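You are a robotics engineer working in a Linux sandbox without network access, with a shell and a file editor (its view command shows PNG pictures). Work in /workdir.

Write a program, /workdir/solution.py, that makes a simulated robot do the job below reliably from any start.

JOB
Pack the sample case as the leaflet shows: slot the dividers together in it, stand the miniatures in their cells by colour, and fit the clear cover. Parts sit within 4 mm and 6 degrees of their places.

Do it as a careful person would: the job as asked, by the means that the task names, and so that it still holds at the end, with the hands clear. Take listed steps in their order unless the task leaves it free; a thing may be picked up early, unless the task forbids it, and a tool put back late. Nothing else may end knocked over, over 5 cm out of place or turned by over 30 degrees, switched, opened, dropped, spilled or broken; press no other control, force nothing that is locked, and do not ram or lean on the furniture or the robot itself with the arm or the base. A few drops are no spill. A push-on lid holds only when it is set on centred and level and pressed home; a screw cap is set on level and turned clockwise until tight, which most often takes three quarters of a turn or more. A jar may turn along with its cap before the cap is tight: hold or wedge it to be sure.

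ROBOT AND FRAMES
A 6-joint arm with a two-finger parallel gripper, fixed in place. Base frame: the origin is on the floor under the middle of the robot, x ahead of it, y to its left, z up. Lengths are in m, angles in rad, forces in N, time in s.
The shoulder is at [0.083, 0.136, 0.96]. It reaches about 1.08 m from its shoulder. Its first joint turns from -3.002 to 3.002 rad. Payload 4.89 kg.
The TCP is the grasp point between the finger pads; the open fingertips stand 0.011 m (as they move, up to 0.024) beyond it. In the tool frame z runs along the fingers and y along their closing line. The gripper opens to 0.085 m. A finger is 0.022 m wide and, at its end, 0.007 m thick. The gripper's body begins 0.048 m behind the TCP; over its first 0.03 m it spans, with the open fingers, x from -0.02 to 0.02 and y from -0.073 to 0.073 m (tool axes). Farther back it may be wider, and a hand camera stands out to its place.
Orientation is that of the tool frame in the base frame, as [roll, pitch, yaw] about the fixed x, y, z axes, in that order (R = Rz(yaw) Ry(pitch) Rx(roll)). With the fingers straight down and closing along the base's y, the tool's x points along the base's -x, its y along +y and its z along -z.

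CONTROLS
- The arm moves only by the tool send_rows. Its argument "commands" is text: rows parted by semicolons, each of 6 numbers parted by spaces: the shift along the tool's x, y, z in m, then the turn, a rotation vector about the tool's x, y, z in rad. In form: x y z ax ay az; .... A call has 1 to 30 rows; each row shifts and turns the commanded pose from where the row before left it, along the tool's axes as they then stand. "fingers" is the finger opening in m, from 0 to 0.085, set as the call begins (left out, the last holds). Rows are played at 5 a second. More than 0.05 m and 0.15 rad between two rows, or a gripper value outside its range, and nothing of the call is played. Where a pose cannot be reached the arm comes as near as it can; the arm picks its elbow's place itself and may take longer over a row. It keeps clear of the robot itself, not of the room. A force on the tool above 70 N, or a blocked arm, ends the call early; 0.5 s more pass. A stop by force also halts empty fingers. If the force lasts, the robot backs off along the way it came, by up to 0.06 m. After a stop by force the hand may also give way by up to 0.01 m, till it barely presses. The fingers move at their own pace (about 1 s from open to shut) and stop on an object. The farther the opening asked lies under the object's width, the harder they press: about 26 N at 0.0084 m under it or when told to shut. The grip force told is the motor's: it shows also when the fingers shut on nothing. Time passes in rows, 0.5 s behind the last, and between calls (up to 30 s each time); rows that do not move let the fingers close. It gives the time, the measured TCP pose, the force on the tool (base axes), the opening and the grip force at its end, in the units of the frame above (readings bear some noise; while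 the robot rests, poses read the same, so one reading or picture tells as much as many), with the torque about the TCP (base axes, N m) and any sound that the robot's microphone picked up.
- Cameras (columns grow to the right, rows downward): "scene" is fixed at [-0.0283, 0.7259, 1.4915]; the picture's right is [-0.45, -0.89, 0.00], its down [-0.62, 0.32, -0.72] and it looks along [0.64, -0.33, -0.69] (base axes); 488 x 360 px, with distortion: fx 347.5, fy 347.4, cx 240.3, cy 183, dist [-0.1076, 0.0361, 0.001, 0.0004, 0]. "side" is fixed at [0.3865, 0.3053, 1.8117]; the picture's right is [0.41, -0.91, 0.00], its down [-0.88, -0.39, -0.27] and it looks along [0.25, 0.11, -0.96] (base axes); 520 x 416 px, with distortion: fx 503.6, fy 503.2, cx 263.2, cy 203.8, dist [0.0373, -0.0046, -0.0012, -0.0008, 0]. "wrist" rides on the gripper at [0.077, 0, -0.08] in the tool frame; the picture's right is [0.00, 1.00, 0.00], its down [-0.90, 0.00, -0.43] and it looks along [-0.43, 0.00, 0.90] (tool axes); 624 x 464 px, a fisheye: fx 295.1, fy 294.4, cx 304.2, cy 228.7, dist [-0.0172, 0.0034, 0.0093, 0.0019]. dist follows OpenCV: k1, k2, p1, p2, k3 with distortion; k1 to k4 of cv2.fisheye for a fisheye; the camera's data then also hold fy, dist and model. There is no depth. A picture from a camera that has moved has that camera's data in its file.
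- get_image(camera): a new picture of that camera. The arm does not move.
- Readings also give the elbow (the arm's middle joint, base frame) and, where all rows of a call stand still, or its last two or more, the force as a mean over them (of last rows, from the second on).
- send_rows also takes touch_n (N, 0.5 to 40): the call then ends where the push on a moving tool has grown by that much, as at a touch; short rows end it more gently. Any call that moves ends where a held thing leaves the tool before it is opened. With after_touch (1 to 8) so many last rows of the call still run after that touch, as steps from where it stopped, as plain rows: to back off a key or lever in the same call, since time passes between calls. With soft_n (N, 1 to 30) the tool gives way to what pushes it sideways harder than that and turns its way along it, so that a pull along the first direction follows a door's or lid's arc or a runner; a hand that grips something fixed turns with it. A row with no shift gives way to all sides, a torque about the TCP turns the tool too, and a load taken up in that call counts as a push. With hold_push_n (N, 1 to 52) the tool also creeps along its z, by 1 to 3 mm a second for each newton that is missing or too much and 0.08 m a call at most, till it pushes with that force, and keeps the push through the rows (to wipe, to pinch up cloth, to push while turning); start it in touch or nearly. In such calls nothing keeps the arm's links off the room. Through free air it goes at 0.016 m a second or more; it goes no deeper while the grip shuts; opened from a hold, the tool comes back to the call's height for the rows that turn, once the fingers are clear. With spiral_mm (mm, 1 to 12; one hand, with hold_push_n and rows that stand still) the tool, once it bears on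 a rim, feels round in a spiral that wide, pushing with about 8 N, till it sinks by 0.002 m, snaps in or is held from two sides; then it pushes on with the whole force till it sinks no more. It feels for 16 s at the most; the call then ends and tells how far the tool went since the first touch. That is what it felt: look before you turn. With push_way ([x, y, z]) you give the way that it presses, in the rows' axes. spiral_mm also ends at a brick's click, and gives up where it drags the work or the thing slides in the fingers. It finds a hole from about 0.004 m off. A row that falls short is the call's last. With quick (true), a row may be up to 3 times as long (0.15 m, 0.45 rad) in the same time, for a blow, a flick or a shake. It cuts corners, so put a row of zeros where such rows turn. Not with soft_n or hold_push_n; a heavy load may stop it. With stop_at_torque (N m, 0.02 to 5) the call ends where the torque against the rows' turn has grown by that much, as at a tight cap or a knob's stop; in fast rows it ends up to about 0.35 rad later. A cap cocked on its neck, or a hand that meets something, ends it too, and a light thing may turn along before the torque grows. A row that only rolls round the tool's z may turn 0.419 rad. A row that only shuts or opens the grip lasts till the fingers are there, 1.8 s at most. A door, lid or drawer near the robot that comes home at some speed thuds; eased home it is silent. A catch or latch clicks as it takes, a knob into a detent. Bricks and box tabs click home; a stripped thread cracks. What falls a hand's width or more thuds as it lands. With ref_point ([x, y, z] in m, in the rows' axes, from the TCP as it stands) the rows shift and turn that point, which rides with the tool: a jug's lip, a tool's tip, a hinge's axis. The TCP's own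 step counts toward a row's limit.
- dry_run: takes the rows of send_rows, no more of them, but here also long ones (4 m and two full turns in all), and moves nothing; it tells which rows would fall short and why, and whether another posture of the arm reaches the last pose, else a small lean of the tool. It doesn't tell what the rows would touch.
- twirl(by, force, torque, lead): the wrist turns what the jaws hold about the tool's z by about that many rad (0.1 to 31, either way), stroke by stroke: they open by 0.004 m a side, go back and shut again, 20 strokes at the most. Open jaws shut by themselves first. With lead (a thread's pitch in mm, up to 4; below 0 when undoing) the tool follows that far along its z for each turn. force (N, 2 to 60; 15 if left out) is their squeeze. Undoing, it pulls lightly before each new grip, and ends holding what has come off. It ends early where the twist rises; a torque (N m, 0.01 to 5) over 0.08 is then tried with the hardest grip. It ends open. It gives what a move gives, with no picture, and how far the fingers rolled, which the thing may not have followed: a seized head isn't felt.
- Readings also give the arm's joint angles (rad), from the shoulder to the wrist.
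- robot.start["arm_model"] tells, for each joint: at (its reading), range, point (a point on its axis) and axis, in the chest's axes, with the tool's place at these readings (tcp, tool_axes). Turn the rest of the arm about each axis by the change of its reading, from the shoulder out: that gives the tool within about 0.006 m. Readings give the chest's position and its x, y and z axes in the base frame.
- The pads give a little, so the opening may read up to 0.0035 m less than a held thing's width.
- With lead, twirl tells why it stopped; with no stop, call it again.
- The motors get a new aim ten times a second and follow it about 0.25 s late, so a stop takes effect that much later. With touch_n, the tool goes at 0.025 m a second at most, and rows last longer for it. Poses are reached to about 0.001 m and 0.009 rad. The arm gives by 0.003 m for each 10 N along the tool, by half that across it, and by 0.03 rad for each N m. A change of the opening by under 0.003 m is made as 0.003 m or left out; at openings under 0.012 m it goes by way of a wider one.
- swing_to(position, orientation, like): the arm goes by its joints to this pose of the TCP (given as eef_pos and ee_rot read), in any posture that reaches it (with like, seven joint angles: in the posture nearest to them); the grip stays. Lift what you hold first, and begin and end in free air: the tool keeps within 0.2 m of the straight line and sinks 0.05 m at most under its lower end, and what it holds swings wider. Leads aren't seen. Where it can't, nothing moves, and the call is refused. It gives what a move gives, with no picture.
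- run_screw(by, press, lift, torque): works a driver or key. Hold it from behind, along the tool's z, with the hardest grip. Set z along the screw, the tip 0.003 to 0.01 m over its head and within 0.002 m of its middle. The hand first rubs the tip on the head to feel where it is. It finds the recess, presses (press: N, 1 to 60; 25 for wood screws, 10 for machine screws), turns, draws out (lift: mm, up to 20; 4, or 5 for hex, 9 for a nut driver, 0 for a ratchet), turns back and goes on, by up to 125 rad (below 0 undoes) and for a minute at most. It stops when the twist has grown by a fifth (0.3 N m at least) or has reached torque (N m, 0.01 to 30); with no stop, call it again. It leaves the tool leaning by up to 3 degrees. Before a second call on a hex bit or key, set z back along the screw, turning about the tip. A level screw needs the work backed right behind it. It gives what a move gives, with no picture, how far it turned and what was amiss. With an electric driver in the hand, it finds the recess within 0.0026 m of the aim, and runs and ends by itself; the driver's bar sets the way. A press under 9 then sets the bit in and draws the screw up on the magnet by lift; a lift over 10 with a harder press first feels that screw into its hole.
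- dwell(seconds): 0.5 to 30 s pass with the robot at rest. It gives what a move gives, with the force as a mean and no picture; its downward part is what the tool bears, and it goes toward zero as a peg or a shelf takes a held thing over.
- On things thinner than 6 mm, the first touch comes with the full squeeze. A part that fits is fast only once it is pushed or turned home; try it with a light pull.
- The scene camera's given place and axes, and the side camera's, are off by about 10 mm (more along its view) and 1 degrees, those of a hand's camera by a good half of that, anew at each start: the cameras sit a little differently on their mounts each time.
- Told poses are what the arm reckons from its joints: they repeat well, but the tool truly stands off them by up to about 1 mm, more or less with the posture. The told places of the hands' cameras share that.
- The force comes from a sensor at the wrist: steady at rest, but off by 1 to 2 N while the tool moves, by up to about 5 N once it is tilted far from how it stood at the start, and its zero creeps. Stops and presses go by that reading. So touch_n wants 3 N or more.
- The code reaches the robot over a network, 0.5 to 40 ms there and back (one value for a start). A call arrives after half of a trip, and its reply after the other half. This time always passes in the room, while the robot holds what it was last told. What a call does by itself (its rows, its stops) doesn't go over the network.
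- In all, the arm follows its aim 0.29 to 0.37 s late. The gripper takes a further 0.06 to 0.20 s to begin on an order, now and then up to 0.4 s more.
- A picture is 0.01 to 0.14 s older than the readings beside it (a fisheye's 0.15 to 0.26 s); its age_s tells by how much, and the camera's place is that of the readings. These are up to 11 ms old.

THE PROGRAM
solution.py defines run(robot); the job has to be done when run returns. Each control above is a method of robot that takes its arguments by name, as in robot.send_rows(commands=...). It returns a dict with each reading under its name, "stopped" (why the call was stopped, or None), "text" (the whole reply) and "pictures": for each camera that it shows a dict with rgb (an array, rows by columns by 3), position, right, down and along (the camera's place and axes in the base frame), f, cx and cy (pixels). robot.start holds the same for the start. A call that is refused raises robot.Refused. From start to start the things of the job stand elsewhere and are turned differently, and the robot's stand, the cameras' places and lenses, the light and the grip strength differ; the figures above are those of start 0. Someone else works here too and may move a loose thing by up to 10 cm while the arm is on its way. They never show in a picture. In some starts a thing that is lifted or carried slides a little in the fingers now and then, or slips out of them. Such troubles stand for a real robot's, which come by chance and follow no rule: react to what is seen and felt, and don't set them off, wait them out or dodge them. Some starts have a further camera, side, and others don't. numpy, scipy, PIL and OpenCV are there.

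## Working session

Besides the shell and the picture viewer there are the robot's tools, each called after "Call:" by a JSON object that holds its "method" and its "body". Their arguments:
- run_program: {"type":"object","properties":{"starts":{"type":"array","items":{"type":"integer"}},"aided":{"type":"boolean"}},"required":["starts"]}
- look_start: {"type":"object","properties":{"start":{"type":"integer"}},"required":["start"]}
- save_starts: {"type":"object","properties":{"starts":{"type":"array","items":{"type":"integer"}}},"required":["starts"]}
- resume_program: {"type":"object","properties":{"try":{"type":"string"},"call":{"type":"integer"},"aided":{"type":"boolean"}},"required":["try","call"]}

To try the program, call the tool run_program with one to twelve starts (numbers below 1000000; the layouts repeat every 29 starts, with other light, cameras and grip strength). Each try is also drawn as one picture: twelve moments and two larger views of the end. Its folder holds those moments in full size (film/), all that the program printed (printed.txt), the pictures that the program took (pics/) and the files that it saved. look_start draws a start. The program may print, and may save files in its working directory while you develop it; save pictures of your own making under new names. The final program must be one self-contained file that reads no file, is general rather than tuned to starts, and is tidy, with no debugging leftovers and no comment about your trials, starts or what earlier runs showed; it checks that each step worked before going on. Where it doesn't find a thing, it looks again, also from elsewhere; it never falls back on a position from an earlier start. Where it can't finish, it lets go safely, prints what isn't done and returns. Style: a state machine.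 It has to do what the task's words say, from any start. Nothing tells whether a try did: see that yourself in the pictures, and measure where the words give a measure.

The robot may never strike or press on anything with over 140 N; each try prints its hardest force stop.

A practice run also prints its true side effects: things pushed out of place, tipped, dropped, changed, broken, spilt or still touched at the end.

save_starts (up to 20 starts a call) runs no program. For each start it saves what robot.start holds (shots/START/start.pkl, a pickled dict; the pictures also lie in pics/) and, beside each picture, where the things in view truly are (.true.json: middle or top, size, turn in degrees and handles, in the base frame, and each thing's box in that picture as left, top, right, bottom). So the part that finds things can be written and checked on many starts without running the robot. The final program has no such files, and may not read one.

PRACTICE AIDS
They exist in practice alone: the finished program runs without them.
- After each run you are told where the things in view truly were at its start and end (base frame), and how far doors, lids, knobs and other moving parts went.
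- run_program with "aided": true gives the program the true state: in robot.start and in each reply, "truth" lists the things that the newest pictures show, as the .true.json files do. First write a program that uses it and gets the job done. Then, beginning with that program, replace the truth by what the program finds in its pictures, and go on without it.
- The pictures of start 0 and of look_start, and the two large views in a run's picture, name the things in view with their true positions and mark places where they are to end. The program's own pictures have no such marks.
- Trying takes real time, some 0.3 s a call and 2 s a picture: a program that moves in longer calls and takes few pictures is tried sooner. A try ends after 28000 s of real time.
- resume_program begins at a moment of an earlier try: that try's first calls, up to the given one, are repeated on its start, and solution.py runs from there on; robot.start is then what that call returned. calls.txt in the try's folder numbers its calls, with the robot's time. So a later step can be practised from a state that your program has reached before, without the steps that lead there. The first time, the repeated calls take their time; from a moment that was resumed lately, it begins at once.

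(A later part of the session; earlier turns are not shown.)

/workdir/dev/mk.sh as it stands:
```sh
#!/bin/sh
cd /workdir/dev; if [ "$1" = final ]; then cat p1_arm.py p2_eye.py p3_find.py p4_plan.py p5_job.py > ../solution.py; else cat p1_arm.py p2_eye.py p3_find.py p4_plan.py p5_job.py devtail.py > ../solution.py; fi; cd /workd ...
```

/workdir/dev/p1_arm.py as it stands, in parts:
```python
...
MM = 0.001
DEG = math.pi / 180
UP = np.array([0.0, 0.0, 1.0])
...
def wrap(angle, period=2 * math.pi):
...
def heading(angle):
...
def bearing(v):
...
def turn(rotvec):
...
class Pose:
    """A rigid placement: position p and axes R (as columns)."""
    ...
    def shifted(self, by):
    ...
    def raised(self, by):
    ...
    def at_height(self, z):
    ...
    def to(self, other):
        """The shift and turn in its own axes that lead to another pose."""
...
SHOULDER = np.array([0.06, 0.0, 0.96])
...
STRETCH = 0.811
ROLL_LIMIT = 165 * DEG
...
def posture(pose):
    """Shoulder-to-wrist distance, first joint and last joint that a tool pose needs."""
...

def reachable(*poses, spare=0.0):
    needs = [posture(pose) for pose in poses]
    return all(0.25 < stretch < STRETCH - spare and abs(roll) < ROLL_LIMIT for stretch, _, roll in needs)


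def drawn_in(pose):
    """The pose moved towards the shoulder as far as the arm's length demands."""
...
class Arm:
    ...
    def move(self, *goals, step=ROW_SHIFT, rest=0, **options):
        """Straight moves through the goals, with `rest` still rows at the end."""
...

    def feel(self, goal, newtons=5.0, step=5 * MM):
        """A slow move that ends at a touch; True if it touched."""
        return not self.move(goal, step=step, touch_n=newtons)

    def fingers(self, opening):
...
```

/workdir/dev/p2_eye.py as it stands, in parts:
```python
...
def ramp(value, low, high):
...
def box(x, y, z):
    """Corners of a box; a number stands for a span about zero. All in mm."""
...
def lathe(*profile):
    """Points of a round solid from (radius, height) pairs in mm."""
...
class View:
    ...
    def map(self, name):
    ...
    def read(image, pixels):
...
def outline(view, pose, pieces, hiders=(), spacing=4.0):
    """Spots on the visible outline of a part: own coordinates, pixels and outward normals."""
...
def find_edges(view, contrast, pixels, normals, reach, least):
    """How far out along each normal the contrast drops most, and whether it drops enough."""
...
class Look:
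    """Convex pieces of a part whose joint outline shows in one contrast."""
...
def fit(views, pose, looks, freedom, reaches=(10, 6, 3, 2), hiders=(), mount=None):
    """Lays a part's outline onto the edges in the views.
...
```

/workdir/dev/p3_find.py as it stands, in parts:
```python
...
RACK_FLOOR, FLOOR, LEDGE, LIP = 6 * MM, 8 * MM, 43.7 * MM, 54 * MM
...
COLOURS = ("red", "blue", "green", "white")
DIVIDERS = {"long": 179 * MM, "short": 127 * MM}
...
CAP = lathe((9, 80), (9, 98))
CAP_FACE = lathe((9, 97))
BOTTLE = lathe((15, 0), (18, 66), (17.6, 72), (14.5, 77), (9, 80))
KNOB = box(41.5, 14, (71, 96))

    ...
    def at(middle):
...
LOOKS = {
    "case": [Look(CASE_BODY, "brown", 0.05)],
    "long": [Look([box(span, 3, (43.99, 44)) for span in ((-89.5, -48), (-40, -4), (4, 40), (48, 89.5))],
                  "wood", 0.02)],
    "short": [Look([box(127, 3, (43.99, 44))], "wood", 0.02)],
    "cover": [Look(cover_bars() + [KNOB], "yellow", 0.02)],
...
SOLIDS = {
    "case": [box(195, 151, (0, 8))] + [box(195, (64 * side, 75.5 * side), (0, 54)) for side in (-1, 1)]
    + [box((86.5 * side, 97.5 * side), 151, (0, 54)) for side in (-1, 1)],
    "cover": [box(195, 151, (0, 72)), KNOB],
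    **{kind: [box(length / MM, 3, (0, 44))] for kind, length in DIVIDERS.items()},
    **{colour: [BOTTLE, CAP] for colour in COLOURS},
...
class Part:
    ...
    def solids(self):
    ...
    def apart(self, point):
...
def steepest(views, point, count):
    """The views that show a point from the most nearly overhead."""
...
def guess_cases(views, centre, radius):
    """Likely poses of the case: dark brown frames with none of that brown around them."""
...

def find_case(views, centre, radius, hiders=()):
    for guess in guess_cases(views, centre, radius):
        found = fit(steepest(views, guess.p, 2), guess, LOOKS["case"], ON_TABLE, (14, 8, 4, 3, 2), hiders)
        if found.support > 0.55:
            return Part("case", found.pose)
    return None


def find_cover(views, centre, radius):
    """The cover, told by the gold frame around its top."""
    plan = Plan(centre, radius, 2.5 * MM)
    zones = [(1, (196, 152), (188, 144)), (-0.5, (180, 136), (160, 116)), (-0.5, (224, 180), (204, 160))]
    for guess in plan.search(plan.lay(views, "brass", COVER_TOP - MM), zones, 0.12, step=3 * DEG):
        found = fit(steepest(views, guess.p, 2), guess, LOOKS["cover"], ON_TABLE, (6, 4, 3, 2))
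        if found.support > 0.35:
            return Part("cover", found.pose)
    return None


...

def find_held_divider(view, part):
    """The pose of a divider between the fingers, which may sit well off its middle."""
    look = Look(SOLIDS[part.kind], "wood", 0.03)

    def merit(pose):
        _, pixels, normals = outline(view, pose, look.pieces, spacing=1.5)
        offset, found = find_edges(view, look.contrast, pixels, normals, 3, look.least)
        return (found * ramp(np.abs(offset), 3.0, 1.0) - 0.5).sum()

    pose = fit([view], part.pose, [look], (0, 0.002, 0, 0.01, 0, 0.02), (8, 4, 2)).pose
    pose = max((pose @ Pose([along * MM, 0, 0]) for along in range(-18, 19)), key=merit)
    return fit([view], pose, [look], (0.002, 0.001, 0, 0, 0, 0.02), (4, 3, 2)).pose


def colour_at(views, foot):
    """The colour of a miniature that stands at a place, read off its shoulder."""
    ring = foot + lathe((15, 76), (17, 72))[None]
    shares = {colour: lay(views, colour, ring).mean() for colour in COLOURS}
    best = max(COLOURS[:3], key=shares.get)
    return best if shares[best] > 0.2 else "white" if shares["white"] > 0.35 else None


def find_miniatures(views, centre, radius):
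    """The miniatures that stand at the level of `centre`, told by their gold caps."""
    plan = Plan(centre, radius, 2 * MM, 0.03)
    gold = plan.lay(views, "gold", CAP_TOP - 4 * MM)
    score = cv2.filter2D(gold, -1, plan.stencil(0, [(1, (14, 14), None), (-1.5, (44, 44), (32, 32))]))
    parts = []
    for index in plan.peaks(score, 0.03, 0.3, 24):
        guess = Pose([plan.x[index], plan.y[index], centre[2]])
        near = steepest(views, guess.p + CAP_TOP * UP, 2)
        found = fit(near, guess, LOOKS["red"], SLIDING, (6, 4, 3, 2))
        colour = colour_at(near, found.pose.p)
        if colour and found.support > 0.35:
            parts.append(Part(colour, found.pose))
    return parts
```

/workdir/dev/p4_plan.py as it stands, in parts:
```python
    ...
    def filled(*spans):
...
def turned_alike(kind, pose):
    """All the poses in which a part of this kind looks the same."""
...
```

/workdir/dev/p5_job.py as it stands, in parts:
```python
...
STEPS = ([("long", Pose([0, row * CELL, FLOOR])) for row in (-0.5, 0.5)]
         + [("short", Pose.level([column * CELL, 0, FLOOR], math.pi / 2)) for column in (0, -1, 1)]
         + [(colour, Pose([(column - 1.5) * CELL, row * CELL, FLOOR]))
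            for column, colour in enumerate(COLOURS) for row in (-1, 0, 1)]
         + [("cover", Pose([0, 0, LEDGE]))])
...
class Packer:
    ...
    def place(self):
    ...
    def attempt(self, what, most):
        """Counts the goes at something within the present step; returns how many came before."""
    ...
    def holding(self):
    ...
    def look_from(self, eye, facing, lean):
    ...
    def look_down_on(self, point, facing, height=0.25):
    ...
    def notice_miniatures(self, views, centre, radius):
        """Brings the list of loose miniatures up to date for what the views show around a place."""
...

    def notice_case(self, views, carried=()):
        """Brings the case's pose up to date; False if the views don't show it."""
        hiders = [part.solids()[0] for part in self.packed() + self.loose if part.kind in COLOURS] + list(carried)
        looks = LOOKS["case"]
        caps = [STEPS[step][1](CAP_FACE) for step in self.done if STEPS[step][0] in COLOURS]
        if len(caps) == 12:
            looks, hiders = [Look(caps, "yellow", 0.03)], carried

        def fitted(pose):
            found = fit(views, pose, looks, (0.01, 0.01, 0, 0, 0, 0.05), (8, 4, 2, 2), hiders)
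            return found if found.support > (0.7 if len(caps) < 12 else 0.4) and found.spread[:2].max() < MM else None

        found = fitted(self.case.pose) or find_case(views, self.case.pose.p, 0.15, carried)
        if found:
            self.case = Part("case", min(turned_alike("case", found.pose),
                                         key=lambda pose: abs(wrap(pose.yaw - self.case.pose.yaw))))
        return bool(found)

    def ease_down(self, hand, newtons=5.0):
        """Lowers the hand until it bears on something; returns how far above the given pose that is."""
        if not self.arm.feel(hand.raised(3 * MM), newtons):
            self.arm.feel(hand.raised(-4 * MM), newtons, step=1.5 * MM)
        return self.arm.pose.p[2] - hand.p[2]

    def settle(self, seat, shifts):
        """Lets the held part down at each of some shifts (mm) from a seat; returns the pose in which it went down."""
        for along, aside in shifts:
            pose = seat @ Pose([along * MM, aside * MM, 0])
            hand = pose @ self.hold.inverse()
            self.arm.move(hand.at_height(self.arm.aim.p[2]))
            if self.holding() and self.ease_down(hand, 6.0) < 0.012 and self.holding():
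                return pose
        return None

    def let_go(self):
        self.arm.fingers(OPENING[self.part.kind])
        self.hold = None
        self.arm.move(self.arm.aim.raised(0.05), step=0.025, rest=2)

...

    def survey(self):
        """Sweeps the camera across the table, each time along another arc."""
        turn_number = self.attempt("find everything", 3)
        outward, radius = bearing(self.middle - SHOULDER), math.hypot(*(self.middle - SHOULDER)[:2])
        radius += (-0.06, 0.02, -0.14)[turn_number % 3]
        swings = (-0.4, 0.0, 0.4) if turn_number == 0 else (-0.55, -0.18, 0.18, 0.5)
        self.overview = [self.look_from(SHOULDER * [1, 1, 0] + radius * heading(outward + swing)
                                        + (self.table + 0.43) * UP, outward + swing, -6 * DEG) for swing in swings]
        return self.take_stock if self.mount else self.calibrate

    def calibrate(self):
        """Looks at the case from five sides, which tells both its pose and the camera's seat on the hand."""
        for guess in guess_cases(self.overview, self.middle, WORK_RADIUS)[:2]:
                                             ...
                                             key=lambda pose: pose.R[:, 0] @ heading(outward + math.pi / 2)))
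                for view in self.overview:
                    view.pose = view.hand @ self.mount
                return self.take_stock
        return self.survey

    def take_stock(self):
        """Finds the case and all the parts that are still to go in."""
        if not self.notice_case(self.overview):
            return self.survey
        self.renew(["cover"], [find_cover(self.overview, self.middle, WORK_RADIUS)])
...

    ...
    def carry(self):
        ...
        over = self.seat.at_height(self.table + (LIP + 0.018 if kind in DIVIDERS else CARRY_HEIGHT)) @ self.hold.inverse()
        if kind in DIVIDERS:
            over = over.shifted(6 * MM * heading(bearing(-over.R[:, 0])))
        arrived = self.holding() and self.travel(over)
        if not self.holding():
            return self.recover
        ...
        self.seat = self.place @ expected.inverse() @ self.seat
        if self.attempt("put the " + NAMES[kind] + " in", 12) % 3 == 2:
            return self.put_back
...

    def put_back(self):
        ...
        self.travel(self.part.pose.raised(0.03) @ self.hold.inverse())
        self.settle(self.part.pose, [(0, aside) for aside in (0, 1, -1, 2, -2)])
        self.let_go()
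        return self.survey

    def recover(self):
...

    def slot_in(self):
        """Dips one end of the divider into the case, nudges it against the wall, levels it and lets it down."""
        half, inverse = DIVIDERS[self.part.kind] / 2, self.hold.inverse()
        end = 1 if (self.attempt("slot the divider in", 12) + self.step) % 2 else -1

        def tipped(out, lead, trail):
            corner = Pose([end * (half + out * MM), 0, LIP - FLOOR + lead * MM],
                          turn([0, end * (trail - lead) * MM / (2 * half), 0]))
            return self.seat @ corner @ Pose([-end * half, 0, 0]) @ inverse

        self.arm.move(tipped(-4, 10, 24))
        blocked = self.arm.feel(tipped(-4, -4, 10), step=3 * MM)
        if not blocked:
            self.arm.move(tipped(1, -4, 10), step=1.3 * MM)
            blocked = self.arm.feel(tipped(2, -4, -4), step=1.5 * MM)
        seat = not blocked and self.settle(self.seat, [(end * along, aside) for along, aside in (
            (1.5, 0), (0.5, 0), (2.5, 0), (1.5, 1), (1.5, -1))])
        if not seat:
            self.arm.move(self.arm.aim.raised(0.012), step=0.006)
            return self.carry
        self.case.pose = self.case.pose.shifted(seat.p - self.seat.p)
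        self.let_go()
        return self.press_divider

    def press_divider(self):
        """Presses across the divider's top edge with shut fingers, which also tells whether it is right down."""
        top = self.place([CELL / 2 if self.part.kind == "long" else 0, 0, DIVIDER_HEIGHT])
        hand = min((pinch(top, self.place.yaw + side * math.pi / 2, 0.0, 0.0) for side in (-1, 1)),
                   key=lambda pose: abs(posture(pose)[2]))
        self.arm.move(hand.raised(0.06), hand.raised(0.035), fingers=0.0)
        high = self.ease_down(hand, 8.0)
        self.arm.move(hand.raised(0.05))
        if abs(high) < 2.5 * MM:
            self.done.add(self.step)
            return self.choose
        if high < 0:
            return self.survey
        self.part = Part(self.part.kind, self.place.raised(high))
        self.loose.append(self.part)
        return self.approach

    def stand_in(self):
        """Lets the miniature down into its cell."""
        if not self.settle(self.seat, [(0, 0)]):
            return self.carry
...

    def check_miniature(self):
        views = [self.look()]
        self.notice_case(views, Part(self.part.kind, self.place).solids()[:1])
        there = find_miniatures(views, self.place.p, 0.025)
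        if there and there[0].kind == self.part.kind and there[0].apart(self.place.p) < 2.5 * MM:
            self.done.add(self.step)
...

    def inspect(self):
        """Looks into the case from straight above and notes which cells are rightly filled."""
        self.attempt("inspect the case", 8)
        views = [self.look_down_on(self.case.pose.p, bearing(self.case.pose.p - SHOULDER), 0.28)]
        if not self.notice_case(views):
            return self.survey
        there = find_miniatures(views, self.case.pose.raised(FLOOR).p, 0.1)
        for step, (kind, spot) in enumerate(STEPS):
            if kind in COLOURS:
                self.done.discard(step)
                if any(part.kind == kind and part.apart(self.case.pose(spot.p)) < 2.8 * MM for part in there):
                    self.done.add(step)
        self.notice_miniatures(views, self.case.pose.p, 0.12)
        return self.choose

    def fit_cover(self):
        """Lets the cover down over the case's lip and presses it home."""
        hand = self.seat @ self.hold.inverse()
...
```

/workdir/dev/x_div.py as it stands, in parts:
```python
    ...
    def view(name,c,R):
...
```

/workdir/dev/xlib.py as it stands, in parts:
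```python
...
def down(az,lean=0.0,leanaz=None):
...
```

View /workdir/tmp/a.png

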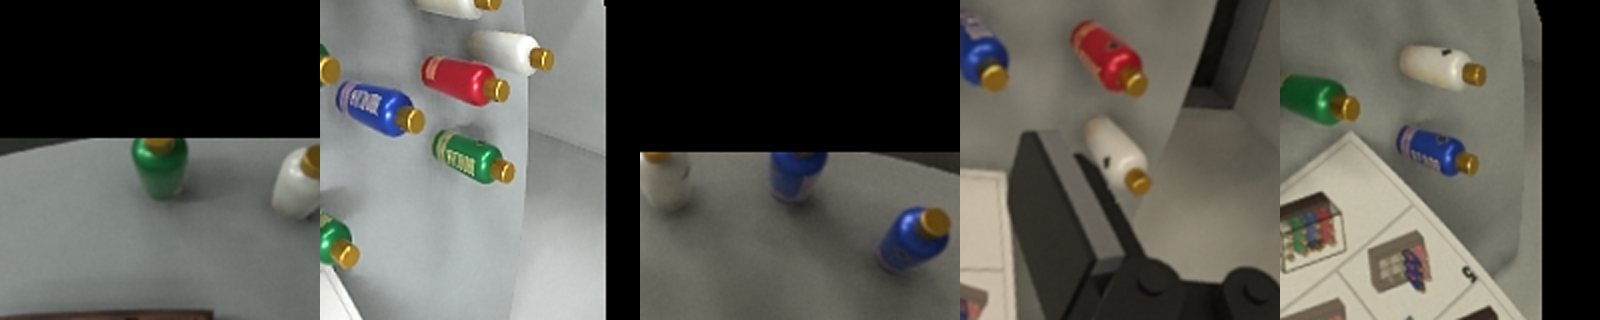

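```bash
cd /workdir/dev && cp p5_job.py p5_old.py && python3 - <<'E'
s=open('p1_arm.py').read()
s=s.replace('''def reachable(*poses, spare=0.0):
    needs = [posture(pose) for pose in poses]
    return all(0.25 < stretch < STRETCH - spare and abs(roll) < ROLL_LIMIT for stretch, _, roll in needs)


''','')
s=s.replace('''    def feel(self, goal, newtons=5.0, step=5 * MM):
        """A slow move that ends at a touch; True if it touched."""
        return not self.move(goal, step=step, touch_n=newtons)
''','''    def feel(self, goal, newtons=5.0, step=5 * MM, rest=0):
        """A slow move that ends at a touch; True if it touched."""
        return not self.move(goal, step=step, rest=rest, touch_n=newtons)
''')
open('p1_arm.py','w').write(s)

s=open('p3_find.py').read()
s=s.replace('''KNOB = box(''','''SHOULDERS = lathe((17, 44), (18, 66), (17.6, 72), (14.5, 77), (9, 80))
KNOB = box(''')
a=s.index('def find_held_divider'); b=s.index('def colour_at')
s=s[:a]+'''def find_held_divider(view, part):
    """The pose of a divider between the fingers, which may sit well off its middle."""
    look = Look(SOLIDS[part.kind], "wood", 0.03)
    top = Look([box(DIVIDERS[part.kind] / MM, 3, (43.99, 44))], "wood", 0.03)

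    def merit(pose):
        _, pixels, normals = outline(view, pose, look.pieces, spacing=1.5)
        offset, found = find_edges(view, look.contrast, pixels, normals, 3, look.least)
        return (found * ramp(np.abs(offset), 3.0, 1.0) - 0.5).sum()

    rough = fit([view], part.pose, [look], (0, 0.002, 0, 0.01, 0, 0.02), (8, 4, 2)).pose
    rough = max((rough @ Pose([along * MM, 0, 0]) for along in range(-18, 19)), key=merit)
    rough = fit([view], rough, [look], (0.002, 0.001, 0, 0, 0, 0.02), (4, 3, 2)).pose
    pose = part.pose @ Pose([part.pose.to(rough)[0], 0, 0])
    found = fit([view], pose, [top], (0, 0.0005, 0, 0, 0, 0.008), (5, 3, 2))
    change = pose.to(found.pose)
    return found.pose if abs(change[1]) < 0.9 * MM and abs(change[5]) < 0.014 else pose


'''+s[b:]
s=s.replace('''        if colour and found.support > 0.35:
            parts''','''        gold, clear = np.array([view.at("gold", found.pose(CAP_FACE[None] * [0.5, 0.5, 1])) for view in near]).swapaxes(0, 1)
        if colour and found.support > 0.35 and (gold + 1 - clear).mean(axis=(1, 2)).min() > 0.3:
            parts''')
open('p3_find.py','w').write(s)

s=open('p5_job.py').read()
a=s.index('    def notice_case'); b=s.index('    def ease_down')
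s=s[:a]+'''    def notice_case(self, views, carried=()):
        """Brings the case's pose up to date by its outline and what is in it; False if the views don't show it."""
        inside = [STEPS[step] for step in self.done]
        caps = [spot(CAP_FACE) for kind, spot in inside if kind in COLOURS]
        edges = [spot(box(DIVIDERS[kind] / MM - 8, 3, (43.99, 44))) for kind, spot in inside if kind in DIVIDERS]
        looks = LOOKS["case"] + [Look(edges, "pale")] * bool(edges) if len(caps) < 12 else [Look(caps, "yellow", 0.03)]
        around = list(carried) + [solid for part in self.loose if part.kind in COLOURS for solid in part.solids()]

        def fitted(pose, reaches):
            within = [(pose @ spot)(piece) for kind, spot in inside if kind in COLOURS for piece in (SHOULDERS, CAP)]
            return fit(views, pose, looks, (0.01, 0.01, 0, 0, 0, 0.05), reaches, around + within * (len(caps) < 12))

        def merit(found):
            return found.support * (found.spread[:2].max() < MM) - 0.03 * (self.case.apart(found.pose.p) > 2 * MM)

        options = [fitted(self.case.pose, reaches) for reaches in ((4, 3, 2), (10, 6, 3, 2))]
        if max(map(merit, options)) < (0.7 if len(caps) < 12 else 0.5):
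            for guess in guess_cases(views, self.case.pose.p, 0.15):
                guess = min(turned_alike("case", guess), key=lambda pose: abs(wrap(pose.yaw - self.case.pose.yaw)))
                options.append(fitted(fitted(guess, (14, 8, 4)).pose, (4, 3, 2)))
        best = max(options, key=merit)
        if merit(best) < (0.55 if len(caps) < 12 else 0.4):
            return False
        self.case = Part("case", best.pose)
        return True

'''+s[b:]
a=s.index('    def settle'); b=s.index('    def let_go')
s=s[:a]+'''    def settle(self, seat, shifts, slack):
        """Lets the held part down at each of some shifts (mm) from a seat; returns the pose in which it went down."""
        for along, aside in shifts:
            pose = seat @ Pose([along * MM, aside * MM, 0])
            hand = pose @ self.hold.inverse()
            self.arm.move(hand.at_height(self.arm.aim.p[2]))
            if self.holding() and self.ease_down(hand, 6.0) < slack and self.holding():
                return pose
            self.arm.move(self.arm.aim.raised(2.5 * MM))
        return None

'''+s[b:]
a=s.index('    def survey'); b=s.index('    def calibrate')
s=s[:a]+'''    def survey(self):
        """Sweeps the camera over the table in a zigzag, each time along another one."""
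        number = self.attempt("find everything", 4)
        outward, radius = bearing(self.middle - SHOULDER), math.hypot(*(self.middle - SHOULDER)[:2])
        stations = [(0.0, -0.08, -12)] if number == 0 and not self.mount else [
            (0.2 * k + 0.04 * number, *((-0.17, -12) if (k + number) % 2 else (-0.03, -6))) for k in range(-3, 4)]
        self.overview = [self.look_from(SHOULDER * [1, 1, 0] + (radius + further) * heading(outward + swing)
                                        + (self.table + 0.43) * UP, outward + swing, lean * DEG)
                         for swing, further, lean in stations]
        return self.take_stock if self.mount else self.calibrate

'''+s[b:]
s=s.replace('''                for view in self.overview:
                    view.pose = view.hand @ self.mount
                return self.take_stock
''','''                break
''')
s=s.replace('''        if not self.notice_case(self.overview):
            return self.survey''','''        if not self.notice_case(steepest(self.overview, self.case.pose.p, 3)):
            return self.survey''')
s=s.replace('''        if kind in DIVIDERS:
            self.hold = self.arm.pose.inverse() @ find_held_divider(view, carried)
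''','''        if kind in DIVIDERS:
            between_pads = self.grasp.hold.shifted((self.hold.p - self.grasp.hold.p) * [1, 0, 1])
            self.hold = self.arm.pose.inverse() @ find_held_divider(view, Part(kind, self.arm.pose @ between_pads))
''')
s=s.replace('''12) % 3 == 2:''','''12) % 4 == 3:''')
s=s.replace('''        self.settle(self.part.pose, [(0, aside) for aside in (0, 1, -1, 2, -2)])
        self.let_go()
        return self.survey
''','''        if not self.settle(self.part.pose, [(0, aside) for aside in (0, 1, -1, 2, -2)], 0.012):
            return self.carry
        self.let_go()
        return self.survey
''')
a=s.index('    def slot_in'); b=s.index('    def press_divider')
s=s[:a]+'''    def slot_in(self):
        """Dips one end of the divider into the case, feels for the wall with it, levels it and lets it down."""
        half, inverse = DIVIDERS[self.part.kind] / 2, self.hold.inverse()
        end = 1 if (self.attempt("slot the divider in", 12) + self.step) % 2 else -1

        def tipped(out, lead, trail):
            corner = Pose([end * (half + out * MM), 0, LIP - FLOOR + lead * MM],
                          turn([0, end * (trail - lead) * MM / (2 * half), 0]))
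            return self.seat @ corner @ Pose([-end * half, 0, 0]) @ inverse

        def resisted(hand, way, newtons):
            return self.arm.feel(hand, step=2.5 * MM, rest=3) or (self.arm.force - free) @ way > newtons

        self.arm.move(tipped(-4.5, 8, 22), rest=3)
        free = self.arm.force
        if resisted(tipped(-4.5, -4, 10), UP, 1.5):
            return self.square_up
        free = self.arm.force
        wall = next((out for out in range(-2, 6) if resisted(tipped(out, -4, 10), -end * self.seat.R[:, 0], 1.0)), None)
        if wall is None or self.arm.feel(tipped(wall + 0.5, -4, -3), step=1.5 * MM) or resisted(tipped(wall, -5, -5), UP, 1.8):
            return self.square_up
        seat = self.settle(self.seat, [(end * (wall + along), aside) for along, aside in (
            (0, 0), (-1, 0), (1, 0), (0, 1), (0, -1))], 0.012)
        if not seat:
            return self.square_up
        self.case.pose = self.case.pose.shifted(seat.p - self.seat.p)
        self.let_go()
        return self.press_divider

    def square_up(self):
        """Sets the divider's lower edge on the case's rim, which levels it and tells how low it hangs."""
        self.arm.move(self.arm.aim.raised(0.01), step=0.005)
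        above = self.seat.at_height(self.table + LIP + 0.025) @ self.hold.inverse()
        self.arm.move(self.arm.aim.at_height(above.p[2]), step=0.02)
        if not self.holding():
            return self.recover
        own = self.case.pose.inverse() @ self.seat
        wall = np.array([0, 66.6] if self.part.kind == "long" else [88.7, 0]) * MM
        hand = min((self.case.pose @ Pose([*(side * wall), LIP], own.R) @ self.hold.inverse() for side in (-1, 1)),
                   key=lambda pose: posture(pose)[0])
        self.arm.move(hand.raised(0.025))
        high = self.ease_down(hand, 10.0)
        self.arm.move(hand.raised(0.025))
        if abs(high) > 2 * MM:
            self.hold = self.hold @ Pose(-max(high, -3 * MM) * UP)
        return self.carry

'''+s[b:]
s=s.replace("if not self.settle(self.seat, [(0, 0)]):","if not self.settle(self.seat, [(0, 0)], 0.02):")
s=s.replace("self.notice_case(views, Part(self.part.kind, self.place).solids()[:1])","self.notice_case(views, [self.place(SHOULDERS), self.place(CAP)])")
s=s.replace("there[0].apart(self.place.p) < 2.5 * MM","there[0].apart(self.place.p) < 2.8 * MM")
a=s.index('    def inspect'); b=s.index('    def fit_cover')
s=s[:a]+'''    def inspect(self):
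        """Looks into the case from above and notes which cells are rightly filled."""
        facing = bearing(self.case.pose.p - SHOULDER) + 20 * DEG * (self.attempt("inspect the case", 8) % 3 - 1)
        views = [self.look_down_on(self.case.pose.p, facing + side * 45 * DEG, 0.28) for side in (-1, 1)]
        if not self.notice_case(views):
            return self.survey
        for part in find_miniatures(views, self.case.pose.raised(FLOOR).p, 0.1):
            for step, (kind, spot) in enumerate(STEPS):
                gap = part.apart(self.case.pose(spot.p))
                if kind == part.kind and gap < 3.2 * MM:
                    self.done.add(step)
                elif kind in COLOURS and gap < 0.02:
                    self.done.discard(step)
        self.notice_miniatures(views, self.case.pose.p, 0.12)
        return self.choose

'''+s[b:]
open('p5_job.py','w').write(s)
s=open('p3_find.py').read()
a=s.index('def find_case'); b=s.index('def find_cover')
s=s[:a]+s[b:]
open('p3_find.py','w').write(s)
E
./mk.sh; sed -i 's/^        f=G\[.find_held_divider.\].*/        f=G["find_held_divider"](v,G["Part"](kind,exp)); mid=f([0,0,0.022])/' t9.py; python3 t9.py '011_*'; python3 t17.py | cut -c1-150
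```

```text
1317 ../solution.py
/011_start0 12l(0.1 -0.3) 14l(2.0 0.1) 15l(1.9 0.4) 17s(-0.1 -0.4) 19s(0.4 -0.8) 29s(-0.1 -0.7) 31s(0.9 -0.1) 37s(0.6 -0.3) 38s(0.3 -0.1) 45s(-2.0 -0.8) 46s(-1.0 -1.0)
/011_start1 12l(0.1 -0.7) 14l(-0.3 -1.3) 16s(0.5 -0.3) 17s(0.1 -1.0) 19s(0.6 -0.4) 21s(0.4 -0.6)
011_start10 12l(0.7 0.7) 14l(1.1 -0.2) 16s(0.4 -0.0) 18s(0.3 0.4) 24s(0.9 0.5) 25s(0.3 0.4)
011_start11 12l(0.2 1.6) 13l(7.8 3.5) 14l(6.9 4.2) 15l(14.2 3.5) 16l(14.3 4.0) 22l(3.2 0.4) 23l(3.0 1.4) 24l(2.8 1.5) 25l(2.5 1.7) 32l(2.5 1.2) 33l(2.2 2.1) 34l(3.2 1.0)
/011_start3 12l(0.6 -0.7) 14l(1.4 -0.5) 16s(0.1 -0.4) 18s(0.7 -0.2) 20s(0.3 -0.2)
/011_start4 12l(-2.1 0.1) 14l(-0.7 -0.1) 16s(0.1 1.0) 17s(1.1 1.6) 19s(0.3 1.4) 21s(0.5 1.2)
/011_start5 12l(-0.6 -0.2) 14l(-0.2 -1.2) 16s(-0.3 0.3) 18s(-0.4 0.9) 20s(-1.0 0.7)
/011_start7 12l(0.4 -0.1) 14l(2.2 0.1) 15l(2.7 0.0) 16l(1.5 -0.2) 17l(1.3 -0.1)
/011_start8 
/011_start9 12l(-0.5 -0.0) 14l(-0.8 -0.5) 16s(-0.0 -0.3) 18s(0.0 -0.4) 19s(-0.2 -0.4) 21s(-1.3 -0.6)
/011_start0 11 10 bbbgggrrrww [('w', [0.43, 0.76], 108, 'g')]
/011_start1 12 10 bbbgggrrrwww []
011_start10 12 10 bbbgggrrrwww []
011_start11 11 10 bbbggrrrwww [('g', [0.5, 0.35], 97, 'w')]
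/011_start3 12 10 bbbggrrrwwww [('g', [0.5, 0.75], 76, 'r')]
/011_start4 12 10 bbbgggrrrwww []
/011_start5 11 10 bbbgggrrrww []
/011_start7 12 10 bbbgggrrrwww [('w', [0.44, 0.84], 106, 'b')]
/011_start8 10 10 bbgggrrrww [('r', [0.46, 0.44], 4, 'r'), ('r', [0.33, 0.62], 4, 'r'), ('r', [0.58, 0.3], 6, 'r'), ('b', [0.25, 0.55], 5, 'b'), ('b',
/011_start9 12 10 bbgggrrrwwww [('b', [0.3, 0.4], 93, 'b')]
010_start15 11 10 bbbgggrrrww [('w', [0.48, 0.95], 100, 'r')]
/010_start2 12 10 bbbgggrrrwww []
010_start22 13 10 bbbgggrrrwwww []
/010_start6 11 10 bbgggrrrwww [('b', [0.57, 0.76], 83, 'w')]
```

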